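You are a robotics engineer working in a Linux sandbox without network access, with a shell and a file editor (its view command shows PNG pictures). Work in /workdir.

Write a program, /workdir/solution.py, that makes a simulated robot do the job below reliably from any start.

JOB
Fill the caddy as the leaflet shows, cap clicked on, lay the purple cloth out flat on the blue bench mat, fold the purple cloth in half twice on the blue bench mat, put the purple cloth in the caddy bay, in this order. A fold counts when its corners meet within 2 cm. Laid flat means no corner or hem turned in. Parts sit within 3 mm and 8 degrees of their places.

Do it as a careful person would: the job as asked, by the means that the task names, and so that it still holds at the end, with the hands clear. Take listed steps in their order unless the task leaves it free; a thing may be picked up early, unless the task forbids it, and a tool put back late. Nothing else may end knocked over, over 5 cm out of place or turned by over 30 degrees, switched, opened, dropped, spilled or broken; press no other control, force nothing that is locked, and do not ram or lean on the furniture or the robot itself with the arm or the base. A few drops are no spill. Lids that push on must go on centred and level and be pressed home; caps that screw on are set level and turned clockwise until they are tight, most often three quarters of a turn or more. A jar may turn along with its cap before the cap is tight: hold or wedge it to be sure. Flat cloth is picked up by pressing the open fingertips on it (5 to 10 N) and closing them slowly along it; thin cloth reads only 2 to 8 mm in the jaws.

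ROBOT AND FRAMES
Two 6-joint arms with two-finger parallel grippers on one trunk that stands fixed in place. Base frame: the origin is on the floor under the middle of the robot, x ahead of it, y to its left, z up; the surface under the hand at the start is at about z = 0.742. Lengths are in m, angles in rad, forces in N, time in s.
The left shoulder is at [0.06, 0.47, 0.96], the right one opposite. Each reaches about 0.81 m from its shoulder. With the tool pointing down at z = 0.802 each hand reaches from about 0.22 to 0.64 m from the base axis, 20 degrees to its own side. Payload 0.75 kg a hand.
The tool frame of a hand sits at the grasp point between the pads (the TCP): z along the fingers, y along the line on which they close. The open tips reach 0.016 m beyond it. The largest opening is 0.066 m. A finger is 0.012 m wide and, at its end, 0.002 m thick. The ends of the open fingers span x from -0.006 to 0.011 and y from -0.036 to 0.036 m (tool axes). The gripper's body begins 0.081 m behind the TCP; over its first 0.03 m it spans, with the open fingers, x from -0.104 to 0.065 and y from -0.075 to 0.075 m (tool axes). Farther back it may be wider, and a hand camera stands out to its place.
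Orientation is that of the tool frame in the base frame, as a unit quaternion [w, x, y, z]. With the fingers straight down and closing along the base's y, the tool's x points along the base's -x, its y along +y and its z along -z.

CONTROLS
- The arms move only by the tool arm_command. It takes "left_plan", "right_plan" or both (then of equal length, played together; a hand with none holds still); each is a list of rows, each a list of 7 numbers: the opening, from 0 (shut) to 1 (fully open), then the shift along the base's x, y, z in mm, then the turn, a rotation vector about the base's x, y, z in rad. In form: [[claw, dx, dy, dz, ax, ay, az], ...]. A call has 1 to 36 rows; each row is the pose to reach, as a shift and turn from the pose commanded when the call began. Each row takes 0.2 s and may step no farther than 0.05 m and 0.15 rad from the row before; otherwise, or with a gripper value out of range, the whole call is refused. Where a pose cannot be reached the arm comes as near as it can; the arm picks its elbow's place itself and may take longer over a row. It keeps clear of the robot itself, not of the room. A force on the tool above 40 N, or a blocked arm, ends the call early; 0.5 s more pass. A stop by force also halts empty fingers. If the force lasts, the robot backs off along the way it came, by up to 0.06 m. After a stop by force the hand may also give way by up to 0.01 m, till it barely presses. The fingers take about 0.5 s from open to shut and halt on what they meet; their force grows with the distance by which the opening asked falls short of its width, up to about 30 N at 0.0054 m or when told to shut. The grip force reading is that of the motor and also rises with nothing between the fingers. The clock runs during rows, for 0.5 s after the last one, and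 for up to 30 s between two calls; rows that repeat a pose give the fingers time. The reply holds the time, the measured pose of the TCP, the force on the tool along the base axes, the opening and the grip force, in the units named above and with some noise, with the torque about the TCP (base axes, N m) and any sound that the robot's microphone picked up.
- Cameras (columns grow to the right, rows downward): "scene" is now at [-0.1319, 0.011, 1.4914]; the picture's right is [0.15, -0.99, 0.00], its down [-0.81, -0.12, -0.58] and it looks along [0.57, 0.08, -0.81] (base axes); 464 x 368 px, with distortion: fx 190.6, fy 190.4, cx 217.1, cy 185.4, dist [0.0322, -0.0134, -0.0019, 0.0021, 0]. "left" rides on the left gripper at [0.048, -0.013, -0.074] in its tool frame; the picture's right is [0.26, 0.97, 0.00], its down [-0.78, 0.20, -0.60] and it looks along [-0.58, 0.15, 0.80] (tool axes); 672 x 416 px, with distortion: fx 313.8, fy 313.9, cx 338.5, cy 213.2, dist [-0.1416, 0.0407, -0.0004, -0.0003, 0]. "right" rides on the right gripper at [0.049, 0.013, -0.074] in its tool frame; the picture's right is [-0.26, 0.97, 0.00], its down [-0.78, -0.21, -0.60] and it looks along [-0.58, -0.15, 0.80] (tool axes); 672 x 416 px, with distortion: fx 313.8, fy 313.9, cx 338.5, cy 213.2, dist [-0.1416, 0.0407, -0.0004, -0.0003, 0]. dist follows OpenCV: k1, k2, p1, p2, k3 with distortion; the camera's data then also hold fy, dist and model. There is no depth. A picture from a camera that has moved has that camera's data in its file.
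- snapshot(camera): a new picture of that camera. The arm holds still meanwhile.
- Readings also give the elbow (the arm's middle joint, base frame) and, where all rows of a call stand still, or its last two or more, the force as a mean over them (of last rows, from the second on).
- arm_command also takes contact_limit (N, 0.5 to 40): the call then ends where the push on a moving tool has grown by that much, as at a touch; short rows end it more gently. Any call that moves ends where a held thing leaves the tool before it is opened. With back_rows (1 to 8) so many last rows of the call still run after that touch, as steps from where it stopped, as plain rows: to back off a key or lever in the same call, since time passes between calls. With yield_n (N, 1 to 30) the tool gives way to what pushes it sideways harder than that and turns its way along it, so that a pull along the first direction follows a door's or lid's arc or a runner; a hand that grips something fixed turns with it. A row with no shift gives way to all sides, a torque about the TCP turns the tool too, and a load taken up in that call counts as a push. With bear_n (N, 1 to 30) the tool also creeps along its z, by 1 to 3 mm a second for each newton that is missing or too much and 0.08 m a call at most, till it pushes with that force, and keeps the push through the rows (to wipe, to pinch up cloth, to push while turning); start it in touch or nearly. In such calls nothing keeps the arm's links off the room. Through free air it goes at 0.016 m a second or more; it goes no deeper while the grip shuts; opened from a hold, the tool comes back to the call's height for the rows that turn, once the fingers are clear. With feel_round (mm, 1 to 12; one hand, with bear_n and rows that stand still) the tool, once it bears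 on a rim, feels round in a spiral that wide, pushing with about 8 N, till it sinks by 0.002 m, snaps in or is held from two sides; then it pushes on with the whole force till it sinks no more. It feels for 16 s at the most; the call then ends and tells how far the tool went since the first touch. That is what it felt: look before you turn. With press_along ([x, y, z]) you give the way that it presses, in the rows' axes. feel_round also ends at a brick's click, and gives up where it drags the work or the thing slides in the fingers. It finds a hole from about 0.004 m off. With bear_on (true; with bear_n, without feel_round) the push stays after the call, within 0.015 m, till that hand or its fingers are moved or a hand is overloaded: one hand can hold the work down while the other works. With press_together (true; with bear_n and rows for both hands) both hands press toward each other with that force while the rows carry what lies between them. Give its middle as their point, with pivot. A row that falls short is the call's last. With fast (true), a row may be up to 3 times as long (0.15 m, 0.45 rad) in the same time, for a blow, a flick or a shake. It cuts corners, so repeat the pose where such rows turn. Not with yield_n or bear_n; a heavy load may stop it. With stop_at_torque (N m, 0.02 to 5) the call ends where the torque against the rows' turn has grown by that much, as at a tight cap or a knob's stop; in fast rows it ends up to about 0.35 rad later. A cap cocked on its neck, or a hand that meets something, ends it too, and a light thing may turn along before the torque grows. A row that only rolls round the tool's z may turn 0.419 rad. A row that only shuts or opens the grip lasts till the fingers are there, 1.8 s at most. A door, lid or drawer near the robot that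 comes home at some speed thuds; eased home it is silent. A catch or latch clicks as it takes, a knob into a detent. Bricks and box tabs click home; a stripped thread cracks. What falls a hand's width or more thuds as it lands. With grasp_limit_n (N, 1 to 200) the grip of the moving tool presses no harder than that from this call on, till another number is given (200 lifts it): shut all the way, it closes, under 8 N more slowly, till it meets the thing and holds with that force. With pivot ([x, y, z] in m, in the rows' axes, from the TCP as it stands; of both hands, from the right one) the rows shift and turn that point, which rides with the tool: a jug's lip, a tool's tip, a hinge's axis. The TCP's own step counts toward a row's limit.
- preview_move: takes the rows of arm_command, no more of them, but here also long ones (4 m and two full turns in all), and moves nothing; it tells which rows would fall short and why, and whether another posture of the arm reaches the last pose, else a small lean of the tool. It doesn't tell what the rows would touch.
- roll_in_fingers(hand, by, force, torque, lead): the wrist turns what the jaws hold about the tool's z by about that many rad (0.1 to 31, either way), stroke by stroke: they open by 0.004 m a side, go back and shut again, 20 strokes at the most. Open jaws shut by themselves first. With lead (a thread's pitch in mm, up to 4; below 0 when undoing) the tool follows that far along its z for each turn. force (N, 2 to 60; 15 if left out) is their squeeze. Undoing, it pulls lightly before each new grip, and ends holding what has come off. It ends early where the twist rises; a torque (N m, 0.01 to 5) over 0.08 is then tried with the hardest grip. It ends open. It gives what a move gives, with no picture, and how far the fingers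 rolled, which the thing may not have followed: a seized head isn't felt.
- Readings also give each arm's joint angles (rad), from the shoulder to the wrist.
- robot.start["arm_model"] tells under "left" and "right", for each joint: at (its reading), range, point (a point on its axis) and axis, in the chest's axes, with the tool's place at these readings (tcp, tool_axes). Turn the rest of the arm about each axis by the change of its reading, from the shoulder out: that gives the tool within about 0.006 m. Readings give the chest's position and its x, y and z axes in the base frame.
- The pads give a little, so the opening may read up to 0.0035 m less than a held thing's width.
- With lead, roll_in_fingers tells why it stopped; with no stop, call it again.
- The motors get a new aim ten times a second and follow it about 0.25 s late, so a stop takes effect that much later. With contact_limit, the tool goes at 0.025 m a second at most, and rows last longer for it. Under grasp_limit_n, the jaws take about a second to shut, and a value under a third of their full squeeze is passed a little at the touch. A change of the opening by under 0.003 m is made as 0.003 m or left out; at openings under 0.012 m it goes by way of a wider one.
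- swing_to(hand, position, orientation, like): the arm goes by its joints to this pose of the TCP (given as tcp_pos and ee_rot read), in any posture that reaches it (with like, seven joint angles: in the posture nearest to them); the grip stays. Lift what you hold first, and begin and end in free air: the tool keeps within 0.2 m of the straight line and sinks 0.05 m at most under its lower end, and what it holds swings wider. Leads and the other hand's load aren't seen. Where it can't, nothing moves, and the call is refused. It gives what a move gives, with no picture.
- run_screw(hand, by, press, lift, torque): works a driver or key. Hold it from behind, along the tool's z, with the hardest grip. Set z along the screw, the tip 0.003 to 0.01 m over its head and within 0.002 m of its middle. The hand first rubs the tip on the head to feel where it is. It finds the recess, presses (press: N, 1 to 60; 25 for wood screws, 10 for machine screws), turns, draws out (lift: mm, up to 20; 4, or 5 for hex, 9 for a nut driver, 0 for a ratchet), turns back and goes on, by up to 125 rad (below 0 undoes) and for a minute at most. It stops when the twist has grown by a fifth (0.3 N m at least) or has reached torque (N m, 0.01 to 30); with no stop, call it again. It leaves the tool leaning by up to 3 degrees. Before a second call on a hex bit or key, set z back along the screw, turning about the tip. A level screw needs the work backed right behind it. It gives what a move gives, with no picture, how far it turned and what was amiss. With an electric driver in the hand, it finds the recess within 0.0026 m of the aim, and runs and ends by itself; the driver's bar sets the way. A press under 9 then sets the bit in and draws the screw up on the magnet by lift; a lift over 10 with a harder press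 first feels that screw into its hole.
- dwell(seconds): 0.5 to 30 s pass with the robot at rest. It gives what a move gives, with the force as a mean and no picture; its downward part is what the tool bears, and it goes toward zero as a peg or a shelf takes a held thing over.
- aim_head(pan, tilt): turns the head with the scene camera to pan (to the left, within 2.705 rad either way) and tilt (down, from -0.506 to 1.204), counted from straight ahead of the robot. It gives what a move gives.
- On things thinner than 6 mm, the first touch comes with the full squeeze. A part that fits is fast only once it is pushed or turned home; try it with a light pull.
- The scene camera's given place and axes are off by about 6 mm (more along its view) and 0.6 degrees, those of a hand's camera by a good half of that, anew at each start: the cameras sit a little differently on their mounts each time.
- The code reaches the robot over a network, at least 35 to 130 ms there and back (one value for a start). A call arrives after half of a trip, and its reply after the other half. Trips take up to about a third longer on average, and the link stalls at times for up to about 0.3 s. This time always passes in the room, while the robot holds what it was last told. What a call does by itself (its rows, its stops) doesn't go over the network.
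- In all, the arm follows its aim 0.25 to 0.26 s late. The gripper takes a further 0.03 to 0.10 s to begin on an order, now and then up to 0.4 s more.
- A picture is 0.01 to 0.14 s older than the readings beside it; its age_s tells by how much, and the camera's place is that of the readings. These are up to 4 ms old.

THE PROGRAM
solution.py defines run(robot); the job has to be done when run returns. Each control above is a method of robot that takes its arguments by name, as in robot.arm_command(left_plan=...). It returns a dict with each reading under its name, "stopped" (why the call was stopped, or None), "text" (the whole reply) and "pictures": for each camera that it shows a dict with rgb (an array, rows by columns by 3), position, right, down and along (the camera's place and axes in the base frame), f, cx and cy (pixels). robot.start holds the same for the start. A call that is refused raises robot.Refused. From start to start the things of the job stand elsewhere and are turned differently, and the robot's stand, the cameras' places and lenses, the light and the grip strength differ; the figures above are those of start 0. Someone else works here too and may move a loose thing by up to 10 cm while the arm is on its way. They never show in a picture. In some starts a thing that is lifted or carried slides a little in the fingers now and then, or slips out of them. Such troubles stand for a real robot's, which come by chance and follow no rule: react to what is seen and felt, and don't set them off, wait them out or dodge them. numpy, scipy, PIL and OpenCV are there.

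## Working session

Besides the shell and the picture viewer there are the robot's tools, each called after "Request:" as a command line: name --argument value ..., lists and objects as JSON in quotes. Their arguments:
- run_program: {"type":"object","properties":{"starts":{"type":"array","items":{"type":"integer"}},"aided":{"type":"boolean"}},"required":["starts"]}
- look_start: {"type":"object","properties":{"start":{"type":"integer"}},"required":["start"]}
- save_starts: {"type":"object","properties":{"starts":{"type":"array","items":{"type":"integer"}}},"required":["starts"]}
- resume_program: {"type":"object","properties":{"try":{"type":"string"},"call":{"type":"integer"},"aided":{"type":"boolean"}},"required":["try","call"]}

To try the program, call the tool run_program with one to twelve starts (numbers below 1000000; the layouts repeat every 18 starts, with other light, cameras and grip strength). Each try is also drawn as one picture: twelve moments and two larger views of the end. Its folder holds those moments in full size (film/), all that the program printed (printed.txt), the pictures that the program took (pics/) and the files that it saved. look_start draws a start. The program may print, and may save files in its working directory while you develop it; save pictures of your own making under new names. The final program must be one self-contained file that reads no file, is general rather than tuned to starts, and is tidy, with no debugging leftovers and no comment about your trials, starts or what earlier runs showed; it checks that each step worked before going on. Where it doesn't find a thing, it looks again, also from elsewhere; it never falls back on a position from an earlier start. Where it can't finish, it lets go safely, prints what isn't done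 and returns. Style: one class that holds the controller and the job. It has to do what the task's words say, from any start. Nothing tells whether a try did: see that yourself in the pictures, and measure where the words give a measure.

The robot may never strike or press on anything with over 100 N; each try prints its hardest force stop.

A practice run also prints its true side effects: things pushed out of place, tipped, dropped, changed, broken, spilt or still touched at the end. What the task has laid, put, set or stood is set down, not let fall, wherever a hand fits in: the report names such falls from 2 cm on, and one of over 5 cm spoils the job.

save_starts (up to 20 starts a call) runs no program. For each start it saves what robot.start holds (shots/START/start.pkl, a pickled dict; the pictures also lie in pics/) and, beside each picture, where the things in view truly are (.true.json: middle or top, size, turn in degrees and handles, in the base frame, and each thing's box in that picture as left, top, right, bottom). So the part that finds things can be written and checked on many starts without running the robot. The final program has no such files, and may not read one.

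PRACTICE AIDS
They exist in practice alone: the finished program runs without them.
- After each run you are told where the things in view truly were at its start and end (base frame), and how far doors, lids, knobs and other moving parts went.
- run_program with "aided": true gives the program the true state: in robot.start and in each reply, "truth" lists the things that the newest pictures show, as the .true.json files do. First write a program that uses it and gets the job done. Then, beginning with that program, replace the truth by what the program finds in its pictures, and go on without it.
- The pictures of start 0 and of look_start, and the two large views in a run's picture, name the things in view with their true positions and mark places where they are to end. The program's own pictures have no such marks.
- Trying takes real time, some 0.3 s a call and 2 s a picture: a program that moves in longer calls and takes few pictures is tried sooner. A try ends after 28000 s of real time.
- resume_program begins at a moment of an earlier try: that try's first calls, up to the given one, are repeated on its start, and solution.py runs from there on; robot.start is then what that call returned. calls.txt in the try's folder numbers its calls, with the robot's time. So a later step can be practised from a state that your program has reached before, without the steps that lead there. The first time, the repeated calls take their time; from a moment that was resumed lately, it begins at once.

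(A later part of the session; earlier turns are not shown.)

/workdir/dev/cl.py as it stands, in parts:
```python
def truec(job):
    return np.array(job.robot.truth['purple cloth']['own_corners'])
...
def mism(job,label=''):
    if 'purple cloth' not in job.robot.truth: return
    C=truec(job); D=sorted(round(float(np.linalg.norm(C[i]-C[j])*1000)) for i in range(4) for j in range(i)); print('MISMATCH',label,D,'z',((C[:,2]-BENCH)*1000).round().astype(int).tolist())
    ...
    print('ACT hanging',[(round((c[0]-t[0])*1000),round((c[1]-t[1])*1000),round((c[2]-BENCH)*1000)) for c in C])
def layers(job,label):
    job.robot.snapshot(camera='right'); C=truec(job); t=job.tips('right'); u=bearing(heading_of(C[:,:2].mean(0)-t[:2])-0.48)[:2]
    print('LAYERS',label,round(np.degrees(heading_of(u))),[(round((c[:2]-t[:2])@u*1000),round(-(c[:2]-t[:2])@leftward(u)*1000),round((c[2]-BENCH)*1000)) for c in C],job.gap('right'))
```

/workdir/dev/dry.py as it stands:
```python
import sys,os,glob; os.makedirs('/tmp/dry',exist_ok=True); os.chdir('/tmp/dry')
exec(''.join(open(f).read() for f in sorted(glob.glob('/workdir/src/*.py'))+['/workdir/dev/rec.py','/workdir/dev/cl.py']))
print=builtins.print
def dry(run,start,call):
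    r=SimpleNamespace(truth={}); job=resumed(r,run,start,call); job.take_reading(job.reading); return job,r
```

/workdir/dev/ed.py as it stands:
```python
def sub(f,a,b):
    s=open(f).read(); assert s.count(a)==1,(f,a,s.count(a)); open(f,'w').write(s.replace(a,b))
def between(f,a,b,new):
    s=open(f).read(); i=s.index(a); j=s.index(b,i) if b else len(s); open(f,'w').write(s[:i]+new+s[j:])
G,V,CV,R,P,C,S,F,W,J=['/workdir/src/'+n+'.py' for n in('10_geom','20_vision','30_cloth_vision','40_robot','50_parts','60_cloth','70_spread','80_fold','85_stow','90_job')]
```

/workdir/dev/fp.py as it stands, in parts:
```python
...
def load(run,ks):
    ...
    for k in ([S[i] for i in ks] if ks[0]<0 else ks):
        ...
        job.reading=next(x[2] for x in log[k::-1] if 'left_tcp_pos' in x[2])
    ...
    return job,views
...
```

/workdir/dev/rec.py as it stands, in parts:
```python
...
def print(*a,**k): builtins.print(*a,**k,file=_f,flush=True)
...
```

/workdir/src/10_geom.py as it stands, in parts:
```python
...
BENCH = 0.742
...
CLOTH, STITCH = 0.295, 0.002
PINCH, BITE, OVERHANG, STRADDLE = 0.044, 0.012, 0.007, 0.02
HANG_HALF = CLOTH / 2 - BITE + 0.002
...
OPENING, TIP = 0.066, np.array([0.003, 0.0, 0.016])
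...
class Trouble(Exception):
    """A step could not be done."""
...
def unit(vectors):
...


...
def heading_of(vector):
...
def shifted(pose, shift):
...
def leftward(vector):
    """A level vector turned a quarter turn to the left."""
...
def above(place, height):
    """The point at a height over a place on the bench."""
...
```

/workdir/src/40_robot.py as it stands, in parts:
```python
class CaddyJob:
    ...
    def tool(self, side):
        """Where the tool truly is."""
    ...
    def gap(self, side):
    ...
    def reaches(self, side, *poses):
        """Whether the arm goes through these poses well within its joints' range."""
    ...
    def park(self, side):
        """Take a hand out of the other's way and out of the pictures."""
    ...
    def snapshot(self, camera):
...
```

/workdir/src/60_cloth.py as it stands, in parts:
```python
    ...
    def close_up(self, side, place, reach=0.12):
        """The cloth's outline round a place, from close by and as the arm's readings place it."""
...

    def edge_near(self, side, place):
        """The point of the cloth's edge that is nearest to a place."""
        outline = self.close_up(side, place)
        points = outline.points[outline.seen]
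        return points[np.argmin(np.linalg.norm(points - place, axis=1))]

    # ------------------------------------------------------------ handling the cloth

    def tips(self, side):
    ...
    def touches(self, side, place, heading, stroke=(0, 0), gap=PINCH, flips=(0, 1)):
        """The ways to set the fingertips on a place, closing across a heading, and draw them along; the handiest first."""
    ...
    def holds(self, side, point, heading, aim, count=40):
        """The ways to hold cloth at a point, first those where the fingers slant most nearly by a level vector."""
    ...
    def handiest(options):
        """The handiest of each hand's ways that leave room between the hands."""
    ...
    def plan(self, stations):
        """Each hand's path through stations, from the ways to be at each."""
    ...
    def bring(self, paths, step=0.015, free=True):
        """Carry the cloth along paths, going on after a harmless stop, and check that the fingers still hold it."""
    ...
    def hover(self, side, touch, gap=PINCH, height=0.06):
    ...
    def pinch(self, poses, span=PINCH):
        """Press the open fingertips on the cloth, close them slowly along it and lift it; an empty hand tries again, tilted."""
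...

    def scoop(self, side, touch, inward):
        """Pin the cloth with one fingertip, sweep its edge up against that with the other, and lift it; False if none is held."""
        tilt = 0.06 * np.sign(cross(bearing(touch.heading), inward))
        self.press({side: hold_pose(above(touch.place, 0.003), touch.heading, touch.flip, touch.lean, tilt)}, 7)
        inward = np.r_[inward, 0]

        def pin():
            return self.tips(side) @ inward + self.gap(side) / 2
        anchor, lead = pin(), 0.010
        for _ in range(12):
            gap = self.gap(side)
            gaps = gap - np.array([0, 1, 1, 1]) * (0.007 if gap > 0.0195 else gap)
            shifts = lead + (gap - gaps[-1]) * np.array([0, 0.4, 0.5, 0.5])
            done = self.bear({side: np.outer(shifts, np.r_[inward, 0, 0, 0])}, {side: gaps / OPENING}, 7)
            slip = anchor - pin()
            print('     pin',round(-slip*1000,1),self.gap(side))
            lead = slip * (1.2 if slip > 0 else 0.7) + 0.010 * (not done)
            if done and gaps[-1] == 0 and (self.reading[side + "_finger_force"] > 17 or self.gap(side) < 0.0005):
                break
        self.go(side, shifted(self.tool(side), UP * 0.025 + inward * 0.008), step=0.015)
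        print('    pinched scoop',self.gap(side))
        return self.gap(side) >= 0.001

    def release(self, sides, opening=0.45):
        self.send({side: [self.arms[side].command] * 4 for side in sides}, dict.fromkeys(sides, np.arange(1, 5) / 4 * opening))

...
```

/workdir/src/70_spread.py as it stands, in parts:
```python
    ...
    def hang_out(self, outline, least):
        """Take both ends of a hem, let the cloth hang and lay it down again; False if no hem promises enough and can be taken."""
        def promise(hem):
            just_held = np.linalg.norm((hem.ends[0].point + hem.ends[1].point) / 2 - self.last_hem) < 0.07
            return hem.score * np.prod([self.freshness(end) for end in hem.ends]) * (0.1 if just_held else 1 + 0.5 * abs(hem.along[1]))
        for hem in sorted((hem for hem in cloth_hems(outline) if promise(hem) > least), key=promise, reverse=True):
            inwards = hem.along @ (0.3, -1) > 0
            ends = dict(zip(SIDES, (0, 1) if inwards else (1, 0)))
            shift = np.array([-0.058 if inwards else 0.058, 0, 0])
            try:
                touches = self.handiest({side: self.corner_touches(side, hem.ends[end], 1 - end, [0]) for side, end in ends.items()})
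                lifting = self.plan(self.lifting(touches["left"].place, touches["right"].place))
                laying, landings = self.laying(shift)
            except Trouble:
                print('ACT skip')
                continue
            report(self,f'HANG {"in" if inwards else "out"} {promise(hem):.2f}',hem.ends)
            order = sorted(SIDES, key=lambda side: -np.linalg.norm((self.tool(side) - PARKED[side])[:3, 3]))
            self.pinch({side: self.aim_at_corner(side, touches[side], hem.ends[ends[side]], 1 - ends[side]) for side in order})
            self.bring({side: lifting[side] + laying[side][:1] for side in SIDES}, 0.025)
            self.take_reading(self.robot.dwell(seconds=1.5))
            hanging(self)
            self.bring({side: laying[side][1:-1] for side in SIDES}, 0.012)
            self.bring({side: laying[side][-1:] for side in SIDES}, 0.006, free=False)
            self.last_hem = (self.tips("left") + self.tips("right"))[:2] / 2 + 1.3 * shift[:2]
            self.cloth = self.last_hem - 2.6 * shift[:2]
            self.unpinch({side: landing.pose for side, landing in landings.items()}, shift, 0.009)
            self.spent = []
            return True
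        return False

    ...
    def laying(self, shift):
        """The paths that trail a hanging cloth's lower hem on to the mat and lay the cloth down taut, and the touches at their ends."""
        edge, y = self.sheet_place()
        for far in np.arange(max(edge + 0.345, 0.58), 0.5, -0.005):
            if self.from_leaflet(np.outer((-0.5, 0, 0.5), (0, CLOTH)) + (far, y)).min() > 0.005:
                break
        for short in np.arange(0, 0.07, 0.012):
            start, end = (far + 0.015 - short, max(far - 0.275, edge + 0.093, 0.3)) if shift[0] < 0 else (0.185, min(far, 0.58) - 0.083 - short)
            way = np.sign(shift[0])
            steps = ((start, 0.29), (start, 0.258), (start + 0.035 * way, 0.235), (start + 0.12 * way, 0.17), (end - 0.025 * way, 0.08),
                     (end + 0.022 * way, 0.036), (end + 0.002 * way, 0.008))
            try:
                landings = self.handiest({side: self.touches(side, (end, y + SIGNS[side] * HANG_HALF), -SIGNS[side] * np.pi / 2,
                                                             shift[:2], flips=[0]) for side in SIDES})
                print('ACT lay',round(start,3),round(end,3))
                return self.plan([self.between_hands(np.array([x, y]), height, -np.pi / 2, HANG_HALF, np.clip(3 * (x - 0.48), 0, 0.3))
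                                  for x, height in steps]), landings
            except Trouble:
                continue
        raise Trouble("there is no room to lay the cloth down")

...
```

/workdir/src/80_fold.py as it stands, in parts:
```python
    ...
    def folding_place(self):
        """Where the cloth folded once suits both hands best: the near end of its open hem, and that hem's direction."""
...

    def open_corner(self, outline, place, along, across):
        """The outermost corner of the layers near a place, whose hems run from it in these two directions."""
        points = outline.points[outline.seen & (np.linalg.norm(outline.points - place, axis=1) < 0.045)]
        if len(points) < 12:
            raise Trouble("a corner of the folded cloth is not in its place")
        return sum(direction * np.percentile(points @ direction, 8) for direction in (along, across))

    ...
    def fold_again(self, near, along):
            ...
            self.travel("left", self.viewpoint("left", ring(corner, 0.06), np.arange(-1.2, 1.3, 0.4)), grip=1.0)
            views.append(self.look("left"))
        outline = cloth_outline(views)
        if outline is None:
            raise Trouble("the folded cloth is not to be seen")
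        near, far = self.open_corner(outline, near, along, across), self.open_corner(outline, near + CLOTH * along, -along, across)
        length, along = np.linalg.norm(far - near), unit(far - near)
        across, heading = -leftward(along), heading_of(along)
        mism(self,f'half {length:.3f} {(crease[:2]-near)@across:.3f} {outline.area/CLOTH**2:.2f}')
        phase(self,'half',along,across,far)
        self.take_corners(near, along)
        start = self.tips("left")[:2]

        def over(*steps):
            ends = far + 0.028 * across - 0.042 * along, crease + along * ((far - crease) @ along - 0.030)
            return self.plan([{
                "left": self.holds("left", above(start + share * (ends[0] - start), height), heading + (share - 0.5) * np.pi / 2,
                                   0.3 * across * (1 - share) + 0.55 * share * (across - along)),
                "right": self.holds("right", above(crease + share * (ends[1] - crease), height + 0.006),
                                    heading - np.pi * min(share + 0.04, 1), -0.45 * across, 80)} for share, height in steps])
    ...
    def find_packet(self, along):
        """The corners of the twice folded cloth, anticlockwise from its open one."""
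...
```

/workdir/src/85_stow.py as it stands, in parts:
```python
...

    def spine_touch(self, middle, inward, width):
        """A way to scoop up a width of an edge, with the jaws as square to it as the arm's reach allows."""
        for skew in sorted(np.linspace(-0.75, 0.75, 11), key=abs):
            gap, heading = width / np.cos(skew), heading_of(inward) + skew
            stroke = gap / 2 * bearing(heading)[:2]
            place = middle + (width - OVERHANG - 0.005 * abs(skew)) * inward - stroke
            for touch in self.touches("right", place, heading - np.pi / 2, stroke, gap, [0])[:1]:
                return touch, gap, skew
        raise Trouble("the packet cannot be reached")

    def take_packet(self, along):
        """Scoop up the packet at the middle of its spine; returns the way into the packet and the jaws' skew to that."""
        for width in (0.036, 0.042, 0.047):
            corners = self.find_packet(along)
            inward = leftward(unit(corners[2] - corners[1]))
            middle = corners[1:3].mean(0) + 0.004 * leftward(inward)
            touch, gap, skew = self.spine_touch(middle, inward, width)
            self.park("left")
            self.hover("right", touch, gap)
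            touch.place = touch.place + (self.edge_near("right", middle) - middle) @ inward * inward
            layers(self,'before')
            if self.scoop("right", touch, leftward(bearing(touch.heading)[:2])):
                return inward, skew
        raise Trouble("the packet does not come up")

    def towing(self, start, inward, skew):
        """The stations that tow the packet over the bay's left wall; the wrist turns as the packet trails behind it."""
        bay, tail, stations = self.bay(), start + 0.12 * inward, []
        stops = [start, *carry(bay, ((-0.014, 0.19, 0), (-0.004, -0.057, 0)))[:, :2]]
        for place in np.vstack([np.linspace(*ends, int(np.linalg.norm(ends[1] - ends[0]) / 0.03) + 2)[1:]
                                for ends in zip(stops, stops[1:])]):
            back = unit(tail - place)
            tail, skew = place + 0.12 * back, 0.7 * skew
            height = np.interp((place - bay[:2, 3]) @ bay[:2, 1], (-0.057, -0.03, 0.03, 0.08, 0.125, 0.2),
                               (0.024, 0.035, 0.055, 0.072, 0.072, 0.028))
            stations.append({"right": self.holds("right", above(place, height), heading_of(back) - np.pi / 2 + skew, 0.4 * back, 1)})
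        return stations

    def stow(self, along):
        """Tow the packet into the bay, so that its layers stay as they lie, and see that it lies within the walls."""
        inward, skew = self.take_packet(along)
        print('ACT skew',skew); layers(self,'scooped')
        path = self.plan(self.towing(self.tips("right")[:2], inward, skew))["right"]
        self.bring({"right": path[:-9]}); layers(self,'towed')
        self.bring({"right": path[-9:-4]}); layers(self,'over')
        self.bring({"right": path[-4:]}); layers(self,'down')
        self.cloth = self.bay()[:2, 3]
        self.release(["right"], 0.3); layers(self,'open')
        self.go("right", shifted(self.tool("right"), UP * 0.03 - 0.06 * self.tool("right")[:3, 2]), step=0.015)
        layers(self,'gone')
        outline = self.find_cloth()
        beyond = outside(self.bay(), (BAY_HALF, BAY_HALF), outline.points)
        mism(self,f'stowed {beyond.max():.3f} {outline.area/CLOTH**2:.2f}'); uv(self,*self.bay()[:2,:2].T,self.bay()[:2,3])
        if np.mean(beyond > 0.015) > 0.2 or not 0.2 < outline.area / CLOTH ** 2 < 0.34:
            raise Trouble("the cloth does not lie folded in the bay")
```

View /workdir/pics/a.png

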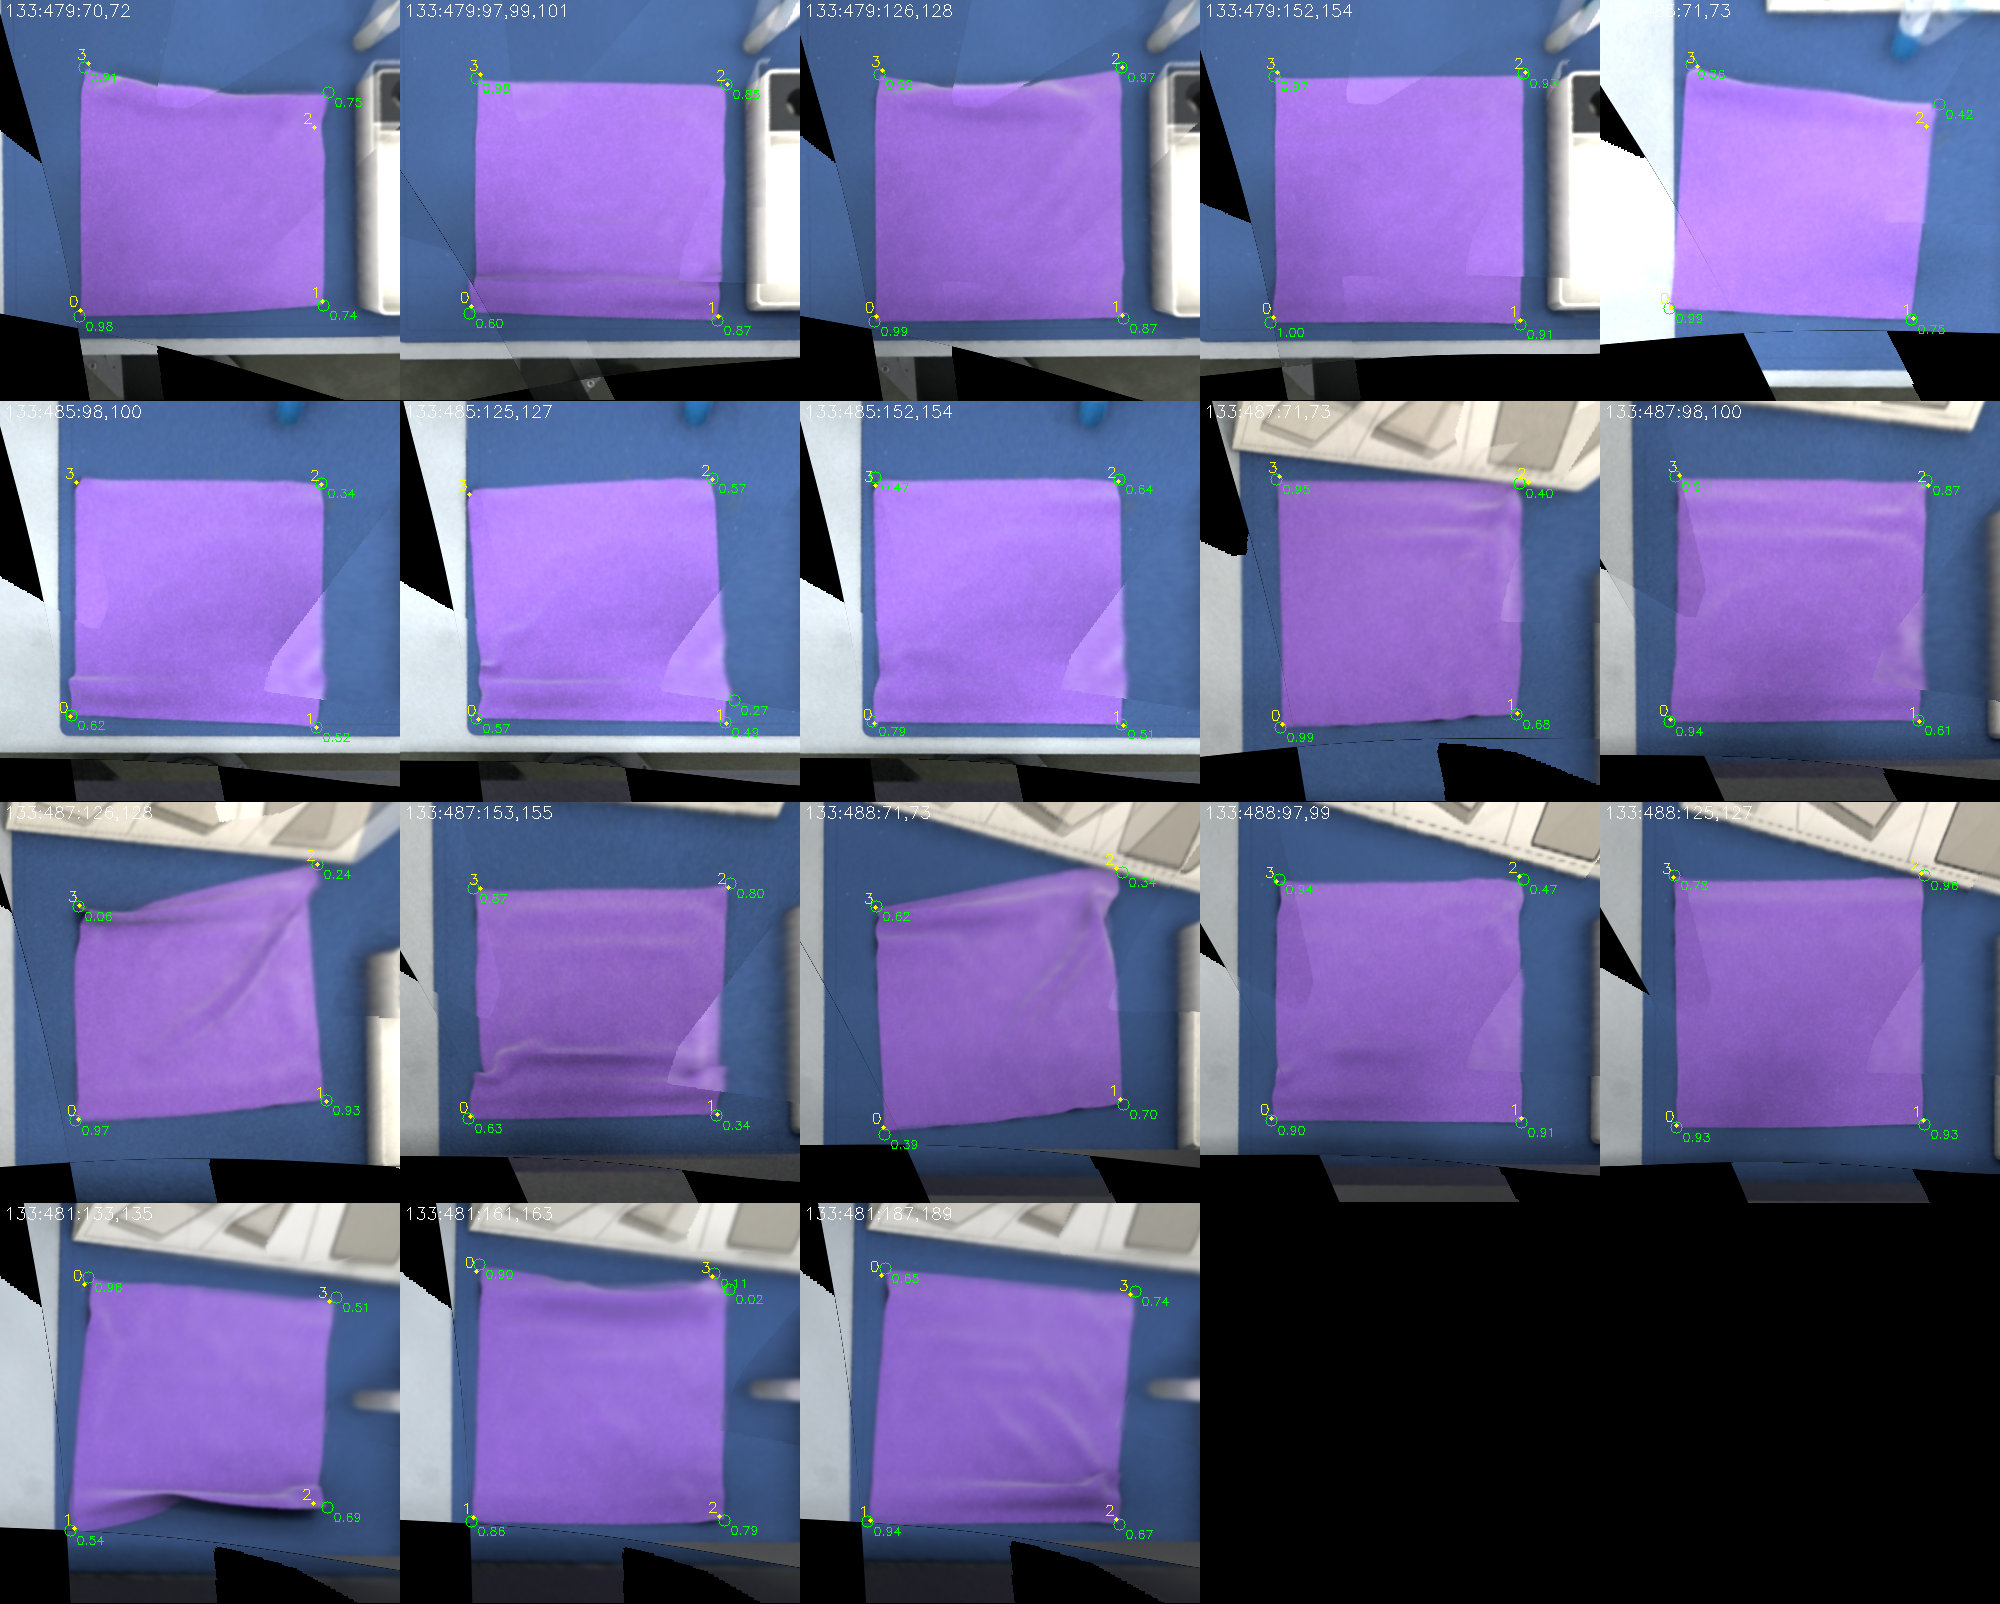

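```bash
cd /workdir; cat > /tmp/t2.py <<'E'
import pickle,numpy as np,re
for s in (479,485,487,488,484,481):
    L=pickle.load(open(f'/workdir/runs/133_start{s}/log.pkl','rb'))
    def C(k):
        t=[x for x in L[k][2].get('truth') or [] if x['name']=='purple cloth']
        return np.array(t[0]['own_corners']) if t else None
    def srt(c): 
        c=c[np.argsort(-c[:,1])]; return [sorted((c[:2,0]*1000).round().astype(int).tolist()),sorted((c[2:,0]*1000).round().astype(int).tolist())]
    for k,(n,kw,r) in enumerate(L):
        if n=='arm_command' and kw.get('bear_n')==4 and 'left_plan' in kw and 'right_plan' in kw and len(kw['left_plan'])==12 and C(k-1) is not None:
            j=next((j for j in range(k+2,len(L)) if C(j) is not None),None)
            if j is None: continue
            p0=next(L[i][2] for i in range(k-1,0,-1) if 'left_tcp_pos' in L[i][2])
            print(s,k,'tips',[round(p0[h+'_tcp_pos'][0]*1000) for h in('left','right')],'->',[round(r[h+'_tcp_pos'][0]*1000) for h in('left','right')],'gap',[r[h+'_finger_gap'] for h in('left','right')],'before',srt(C(k-1)),'after',srt(C(j)))
E
python3 /tmp/t2.py
```

```text
479 66 tips [505, 502] -> [556, 551] gap [0.0434, 0.0434] before [[282, 519], [302, 500]] after [[293, 590], [304, 513]]
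479 93 tips [362, 358] -> [324, 319] gap [0.0437, 0.0434] before [[364, 581], [344, 574]] after [[302, 580], [289, 568]]
479 122 tips [500, 503] -> [550, 557] gap [0.044, 0.0438] before [[266, 516], [266, 514]] after [[289, 585], [291, 588]]
479 148 tips [366, 362] -> [320, 319] gap [0.0432, 0.0434] before [[354, 582], [347, 582]] after [[288, 582], [285, 582]]
485 67 tips [505, 496] -> [555, 548] gap [0.0432, 0.043] before [[260, 511], [264, 499]] after [[291, 580], [278, 509]]
485 94 tips [312, 309] -> [269, 261] gap [0.043, 0.0437] before [[310, 520], [296, 523]] after [[240, 520], [226, 518]]
485 121 tips [316, 310] -> [272, 265] gap [0.0435, 0.0435] before [[301, 509], [298, 524]] after [[236, 506], [231, 524]]
485 148 tips [316, 310] -> [272, 265] gap [0.0432, 0.0432] before [[300, 519], [297, 523]] after [[233, 519], [231, 524]]
487 67 tips [496, 493] -> [550, 544] gap [0.0442, 0.0438] before [[263, 509], [293, 510]] after [[287, 585], [300, 577]]
487 94 tips [304, 300] -> [256, 255] gap [0.0438, 0.0435] before [[290, 518], [284, 504]] after [[223, 516], [221, 504]]
487 122 tips [496, 492] -> [554, 552] gap [0.0432, 0.0435] before [[257, 510], [256, 491]] after [[271, 528], [293, 577]]
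487 149 tips [303, 300] -> [254, 254] gap [0.0442, 0.0442] before [[290, 516], [284, 514]] after [[220, 494], [223, 495]]
487 177 tips [495, 495] -> [547, 544] gap [0.0435, 0.0435] before [[259, 509], [255, 506]] after [[284, 578], [281, 576]]
488 67 tips [454, 450] -> [509, 510] gap [0.0433, 0.044] before [[212, 467], [248, 466]] after [[226, 490], [260, 537]]
488 93 tips [302, 301] -> [257, 253] gap [0.0433, 0.0435] before [[288, 509], [290, 515]] after [[225, 509], [225, 515]]
488 121 tips [454, 453] -> [500, 504] gap [0.0439, 0.0439] before [[223, 467], [217, 466]] after [[237, 534], [242, 539]]
484 67 tips [498, 489] -> [547, 544] gap [0.0437, 0.0437] before [[256, 511], [275, 505]] after [[281, 576], [286, 579]]
484 93 tips [368, 362] -> [319, 318] gap [0.0432, 0.0432] before [[353, 581], [349, 573]] after [[283, 581], [282, 572]]
481 72 tips [306, 296] -> [260, 254] gap [0.0432, 0.0439] before [[319, 474], [283, 398]] after [[301, 377], [226, 461]]
481 101 tips [439, 436] -> [496, 483] gap [0.0432, 0.0418] before [[271, 483], [235, 450]] after [[309, 497], [242, 449]]
481 129 tips [304, 294] -> [263, 253] gap [0.0432, 0.0432] before [[287, 518], [281, 502]] after [[227, 520], [257, 500]]
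481 157 tips [439, 437] -> [489, 488] gap [0.0439, 0.0436] before [[205, 450], [206, 450]] after [[227, 522], [228, 517]]
481 183 tips [301, 296] -> [260, 254] gap [0.0432, 0.0439] before [[283, 516], [282, 512]] after [[223, 517], [224, 494]]
```

```bash
cd /workdir; python3 - <<'E'
exec(open('/workdir/dev/ed.py').read())
sub(S,"[-0.058 if inwards else 0.058, 0, 0]","[-0.068 if inwards else 0.058, 0, 0]")
sub(S,"max(far - 0.275, edge + 0.093, 0.3))","max(far - 0.267, edge + 0.1, 0.308))")
sub(S,"(end + 0.022 * way, 0.036)","(end + 0.019 * way + 0.003, 0.036)")
sub(S,"self.last_hem = (self.tips(\"left\") + self.tips(\"right\"))[:2] / 2 + 1.3 * shift[:2]","self.last_hem = (self.tips(\"left\") + self.tips(\"right\"))[:2] / 2 + 0.077 * unit(shift[:2])")
sub(S,"self.cloth = self.last_hem - 2.6 * shift[:2]","self.cloth = self.last_hem - CLOTH / 2 * unit(shift[:2])")
sub(F,"far + 0.028 * across - 0.042 * along,","far + 0.024 * across - 0.039 * along,")
sub(F,"        mism(self,f'half {length:.3f} {(crease[:2]-near)@across:.3f} {outline.area/CLOTH**2:.2f}')\n",
'''        spots = (outline.points[outline.seen] - near) @ np.c_[along, across]
        widths = [np.ptp(spots[np.abs(spots[:, 0] - middle) < 0.015, 1]) for middle in (0.06, length - 0.04) if np.abs(spots[:, 0] - middle).min() < 0.015]
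        mism(self,f'half {length:.3f} {np.round(widths,3)}')
        if not 0.28 < length < 0.315:
            raise Trouble("the corners of the first fold do not meet")
''')
between(W,"    def spine_touch(","        self.cloth = self.bay()",'''    def take_packet(self, along):
        """Squeeze up all layers of the packet at its closed corner; returns the way from there to its open one."""
        corners = self.find_packet(along)
        edges = unit(corners[[1, 3]] - corners[2])
        inward = unit(edges.sum(0))
        touch = self.handiest({"right": self.touches("right", corners[2] + (STRADDLE + 0.001) * inward, heading_of(inward), gap=OPENING, flips=[0])})["right"]
        self.park("left")
        self.hover("right", touch, OPENING)
        corner = self.outer_corner(self.close_up("right", corners[2]), corners[2], -leftward(edges[0]) * -1, leftward(edges[1]) * -1)
        print('ACT lean',touch.lean,(corner-corners[2])*1000)
        layers(self,'before')
        self.pinch({"right": shifted(touch.pose, (*(corner - corners[2]), 0))}, OPENING)
        layers(self,'pinched')
        return inward

    def stowing(self, start, inward):
        """The stations that lift the packet by its corner and lay it down along the bay's diagonal."""
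        bay = self.bay()
        diagonal = unit(bay[:2, 0] + bay[:2, 1])
        top, peak = bay[:2, 3] + 0.085 * diagonal, start + 0.09 * inward
        steps = [(start + 0.03 * inward, 0.09, 0), (peak, 0.19, 0), (peak, 0.26, 0.2), ((peak + top) / 2, 0.27, 0.6), (top, 0.26, 1)]
        steps += [(bay[:2, 3] + out * diagonal, height, 1) for out, height in ((0.085, 0.2), (0.065, 0.175), (0.01, 0.135), (-0.052, 0.065), (-0.08, 0.024))]
        ways = [unit(inward + share * (diagonal - inward)) for _, _, share in steps]
        return [{"right": self.holds("right", above(place, height), heading_of(way), 0.3 * way, 1)} for (place, height, _), way in zip(steps, ways)]

    def stow(self, along):
        """Lay the packet in the bay and see that it lies within the walls."""
        inward = self.take_packet(along)
        path = self.plan(self.stowing(self.tips("right")[:2], inward))["right"]
        self.bring({"right": path[:5]}, 0.02); layers(self,'hanging')
        self.bring({"right": path[5:-1]}, 0.012); layers(self,'over')
        self.bring({"right": path[-1:]}, 0.01, free=False); layers(self,'down')
''')
sub(W,'''        self.release(["right"], 0.3); layers(self,'open')
''','''        self.release(["right"])
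''')
sub(W,"        layers(self,'gone')\n","")
sub(W,"-leftward(edges[0]) * -1, leftward(edges[1]) * -1","-leftward(edges[0]), leftward(edges[1])")
s=open(F).read().replace("open_corner","outer_corner"); open(F,'w').write(s)
between(C,"    def edge_near(","    # ------------------------------------------------------------ handling the cloth","")
between(C,"    def scoop(","    def release(","")
sub(G,"PINCH, BITE, OVERHANG, STRADDLE = 0.044, 0.012, 0.007, 0.02","PINCH, BITE, STRADDLE = 0.044, 0.012, 0.021")
s=open('/workdir/dev/cl.py').read()
s=s[:s.index('def layers')]+'''def layers(job,label):
    job.robot.snapshot(camera='right'); C=truec(job); t=job.tips('right'); u=unit(-job.tool('right')[:2,0])
    print('LAYERS',label,round(np.degrees(heading_of(u))),round((t[2]-BENCH)*1000),[(round((c[:2]-t[:2])@u*1000),round((c[:2]-t[:2])@leftward(u)*1000),round((c[2]-BENCH)*1000)) for c in C],job.gap('right'))
'''
open('/workdir/dev/cl.py','w').write(s)
E
grep -n "OVERHANG\|edge_near\|scoop" src/*.py; grep -n "def quadrangle" -A16 src/30_cloth_vision.py; grep -n "^def unit" -A3 src/10_geom.py
cat > /tmp/t1.py <<'E'
exec(open('/workdir/dev/dry.py').read())
import time
for run,st in [(128,s) for s in (460,461,463,464,465,467,468,469,471,473,476,477)]:
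    try: self,r=dry(run,st,150)
    except Exception as e: print(st,'nodata'); continue
    near,along=self.folding_place(); across=-leftward(along); far=near+CLOTH*along-0.015*along; t=time.time()
    corners=np.array([far,far-0.15*along,far-0.15*along+0.15*across,far+0.15*across])
    edges = unit(corners[[1, 3]] - corners[2]); inward = unit(edges.sum(0))
    T=self.touches("right", corners[2] + (STRADDLE + 0.001) * inward, heading_of(inward), gap=OPENING, flips=[0])
    self.arms['right'].flip=0
    try:
        P=self.plan(self.stowing(corners[2]+0.02*inward,inward))['right']
        print(st,st%18,corners[2],[round(float(t.lean),1) for t in T],(-leftward(edges[0]))@inward,leftward(edges[1])@inward,[p[:2,2].round(1).tolist() for p in P[-3:]],self.reaches('right',*P),round(time.time()-t,1))
    except Trouble as e: print(st,st%18,corners[2],[round(float(t.lean),1) for t in T],e)
E
python3 /tmp/t1.py
```

```text
84:def quadrangle(outline, heading=0.0):
85-    """The corners of the four straight sides that fit an outline best, anticlockwise from the far left one along a heading."""
86-    yaw = heading + (np.radians(cv2.minAreaRect(outline.points.astype(np.float32))[2] + 45) - heading) % (np.pi / 2) - np.pi / 4
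87-    tips = np.argmax(outline.points @ bearing(yaw + np.pi / 4 + np.arange(4) * np.pi / 2)[:, :2].T, 0)
88-    lines = []
89-    for start, end in zip(tips, np.roll(tips, -1)):
90-        side = np.roll(outline.points, -start, 0)[:(end - start) % len(outline.points) + 1]
91-        lines.append(cv2.fitLine(side.astype(np.float32), cv2.DIST_L1, 0, 1e-5, 1e-4).reshape(2, 2).astype(float))
92-    return np.array([anchor + along * cross(last_anchor - anchor, last) / (cross(along, last) + 1e-9)
93-                     for (along, anchor), (last, last_anchor) in zip(lines, np.roll(lines, 1, 0))])
94-
95-
96-def lies_flat(outline, corners, curl, shortfall):
97-    """Whether an outline is the cloth's full square, with no corner or hem turned in."""
98-    sides = np.linalg.norm(corners - np.roll(corners, 1, 0), axis=1)
99-    blunt = cKDTree(outline.points).query(corners)[0]
100-    print('FLAT?',(sides*1000).round(),(blunt*1000).round())
67:def unit(vectors):
68-    vectors = np.asarray(vectors, float)
69-    return vectors / np.maximum(np.linalg.norm(vectors, axis=-1, keepdims=True), 1e-12)
70-
460 10 [ 0.4678 -0.082 ] [0.1, -0.0, 0.2, 0.3, 0.4, 0.5, 0.6] 0.7071067811865475 0.7071067811865475 [[0.2, 0.2], [0.2, 0.2], [0.2, 0.2]] True 0.1
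461 11 [ 0.453  -0.0664] [0.1, -0.0, 0.2, 0.3, 0.4, 0.5, 0.6] 0.7071067811865475 0.7071067811865475 [[0.2, 0.2], [0.2, 0.2], [0.2, 0.2]] True 0.1
463 13 [ 0.4328 -0.127 ] [0.1, -0.0, 0.2, -0.1, 0.3, -0.2, 0.4, -0.3, 0.5, 0.6] 0.7071067811865475 0.7071067811865475 [[0.2, 0.2], [0.1, 0.1], [-0.1, -0.1]] True 0.2
464 14 [ 0.4178 -0.0224] [0.1, -0.0, 0.2, 0.3, 0.4, 0.5, 0.6] 0.7071067811865476 0.7071067811865476 [[0.2, 0.2], [0.1, 0.1], [-0.1, -0.1]] True 0.2
465 nodata
467 17 [ 0.4578 -0.087 ] [0.1, -0.0, 0.2, -0.1, 0.3, 0.4, 0.5, 0.6] 0.7071067811865475 0.7071067811865475 [[0.2, 0.2], [0.2, 0.2], [0.2, 0.2]] True 0.1
468 0 [ 0.453  -0.0664] [0.1, -0.0, 0.2, 0.3, 0.4, 0.5, 0.6] 0.7071067811865475 0.7071067811865475 [[0.2, 0.2], [0.2, 0.2], [0.2, 0.2]] True 0.1
469 1 [ 0.4374 -0.0604] [0.1, -0.0, 0.2, 0.3, 0.4, 0.5, 0.6] 0.7071067811865476 0.7071067811865476 [[0.2, 0.2], [0.2, 0.2], [0.0, -0.0]] True 0.2
471 3 [ 0.4578 -0.087 ] [0.1, -0.0, 0.2, -0.1, 0.3, 0.4, 0.5, 0.6] 0.7071067811865475 0.7071067811865475 [[0.2, 0.2], [0.2, 0.2], [0.2, 0.2]] True 0.2
473 5 [ 0.4467 -0.1219] [0.1, -0.0, 0.2, -0.1, 0.3, -0.2, 0.4, -0.3, 0.5, 0.6] 0.7071067811865476 0.7071067811865476 [[0.2, 0.2], [0.2, 0.2], [0.2, 0.2]] True 0.2
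476 8 [ 0.4534 -0.0871] [0.1, -0.0, 0.2, -0.1, 0.3, 0.4, 0.5, 0.6] 0.7071067811865475 0.7071067811865475 [[0.2, 0.2], [0.2, 0.2], [0.0, -0.0]] True 0.2
477 9 [ 0.4424 -0.0604] [0.1, -0.0, 0.2, 0.3, 0.4, 0.5, 0.6] 0.7071067811865476 0.7071067811865476 [[0.2, 0.2], [0.1, 0.1], [-0.1, -0.1]] True 0.2
```

```bash
cd /workdir && sh dev/mk.sh e1 && wc -l solution.py src/*.py && cat dev/mk.sh && cat dev/e1.py && cat dev/rec.py
```

```text
built
  2147 solution.py
   300 src/10_geom.py
   279 src/20_vision.py
   102 src/30_cloth_vision.py
   352 src/40_robot.py
   415 src/50_parts.py
   198 src/60_cloth.py
   153 src/70_spread.py
   144 src/80_fold.py
    47 src/85_stow.py
    44 src/90_job.py
  4181 total
#!/bin/sh
cd /workdir; cat src/*.py dev/rec.py dev/cl.py dev/$1.py > solution.py; python3 -m py_compile solution.py && echo built
def main(r):
    job=CaddyJob(r); r.job=job
    fit=job.fit_in
    def f(n): print('PART',n); fit(n); tparts(r,n)
    CaddyJob.fit_in=lambda s,n: f(n)
    job.work(); tparts(r,'end'); mism(job,'end')

# ---- development harness
import pickle, time, builtins
np.set_printoptions(precision=4,suppress=True,linewidth=200)
_f=open('log.txt','w')
def print(*a,**k): builtins.print(*a,**k,file=_f,flush=True)
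def dumps_state(job):
    d={k:v for k,v in vars(job).items() if k not in('robot','reading','views')}
    d['arms']={h:SimpleNamespace(**{k:v for k,v in vars(a).items() if k!='first_picture'}) for h,a in job.arms.items()}
    return pickle.dumps(d)
T0,WALL=time.time(),1560
class Rec:
    def __init__(s,robot):
        s.robot=robot; s.start=robot.start; s.Refused=robot.Refused; s.log=[]; s.truth={}; s.job=None; s.keep('start',{},robot.start)
    def keep(s,name,kw,r):
        for t in r.get('truth') or []: s.truth[t['name']]=t
        r=dict(r)
        if 'pictures' in r: r['pictures']={c:dict(p,rgb=cv2.imencode('.png',np.ascontiguousarray(p['rgb'][...,::-1]))[1].tobytes()) for c,p in r['pictures'].items()}
        if s.job is not None: r['state']=dumps_state(s.job)
        s.log.append((name,kw,r))
    def __getattr__(s,name):
        def f(**kw):
            t=time.time(); r=getattr(s.robot,name)(**kw); r['wall']=time.time()-t
            s.keep(name,kw,r)
            if time.time()-T0>WALL: raise RuntimeError('wall time over')
            if 'clock' in r:
                keys=('clock','left_','right_','chest','head pan')
                extra=' | '.join(l for l in r['text'].split('\n') if not l.startswith(keys) and 'joints allow' not in l)
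                hs=[h for h in SIDES if h+'_plan' in kw]
                print(f"  #{len(s.log)-1} t={r['clock']} {name}",*[f"{h[0]} n={len(kw[h+'_plan'])} p={r[h+'_tcp_pos']} F={r[h+'_contact_force']} gap={r[h+'_finger_gap']} gf={r[h+'_finger_force']}" for h in hs],{k:v for k,v in kw.items() if not k.endswith('_plan')} or '',f"w={r['wall']:.1f}",extra[:300])
            else: print(f"  #{len(s.log)-1} {name} {kw if name=='snapshot' else ''}")
            return r
        return f
    def save(s): pickle.dump(s.log,open('log.pkl','wb'))
def run(robot):
    r=Rec(robot)
    try: main(r)
    except Exception:
        import traceback; traceback.print_exc(file=_f); builtins.print(traceback.format_exc().strip().split("\n")[-1][-100:])
    finally: r.save()
_B=[[0.642,-0.187],[0.648,-0.327],[0.667,-0.368],[0.497,-0.221],[0.631,-0.42],[0.647,-0.424],[0.472,-0.297],[0.524,-0.116],[0.514,-0.4],[0.522,-0.335],[0.729,-0.419],[0.661,-0.244],[0.5,-0.089],[0.531,-0.405],[0.588,-0.456],[0.437,-0.096],[0.549,-0.109],[0.605,-0.136]]
def layout(r): return int(np.argmin(np.linalg.norm(np.array(_B)-r.truth['screen cleaner bottle']['centre'][:2],axis=1)))
def corners(r):
    c=r.truth['purple cloth']; C=np.array(c['own_corners']); print('CLOTH',C.round(3).tolist(),'sides',np.linalg.norm(C-np.roll(C,-1,0),axis=1).round(3),{k:v for k,v in c.items() if k not in('name','centre','corners','own_corners','box')}); return C
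def resumed(r,run,start,call):
    """job with the state saved at a snapshot of an earlier try; call counts in that try's own log"""
    log=pickle.load(open(f'/workdir/runs/{run:03d}_start{start}/log.pkl','rb'))
    job=CaddyJob.__new__(CaddyJob); job.__dict__.update(pickle.loads(log[call][2]['state'])); job.robot=r; r.job=job
    job.__dict__.setdefault('gains',{c:np.ones(3) for c in ('scene',*SIDES)})
    job.reading=next((x[2] for x in log[call::-1] if 'left_tcp_pos' in x[2]))
    first=pickle.load(open(f'/workdir/shots/{start%18}/start.pkl','rb'))
    for h,a in job.arms.items(): a.first_picture=a.first_picture if hasattr(a,'first_picture') else first['pictures'][h]
    for x in log[:call+1]:
        for t in x[2].get('truth') or []: r.truth[t['name']]=t
    return job
```

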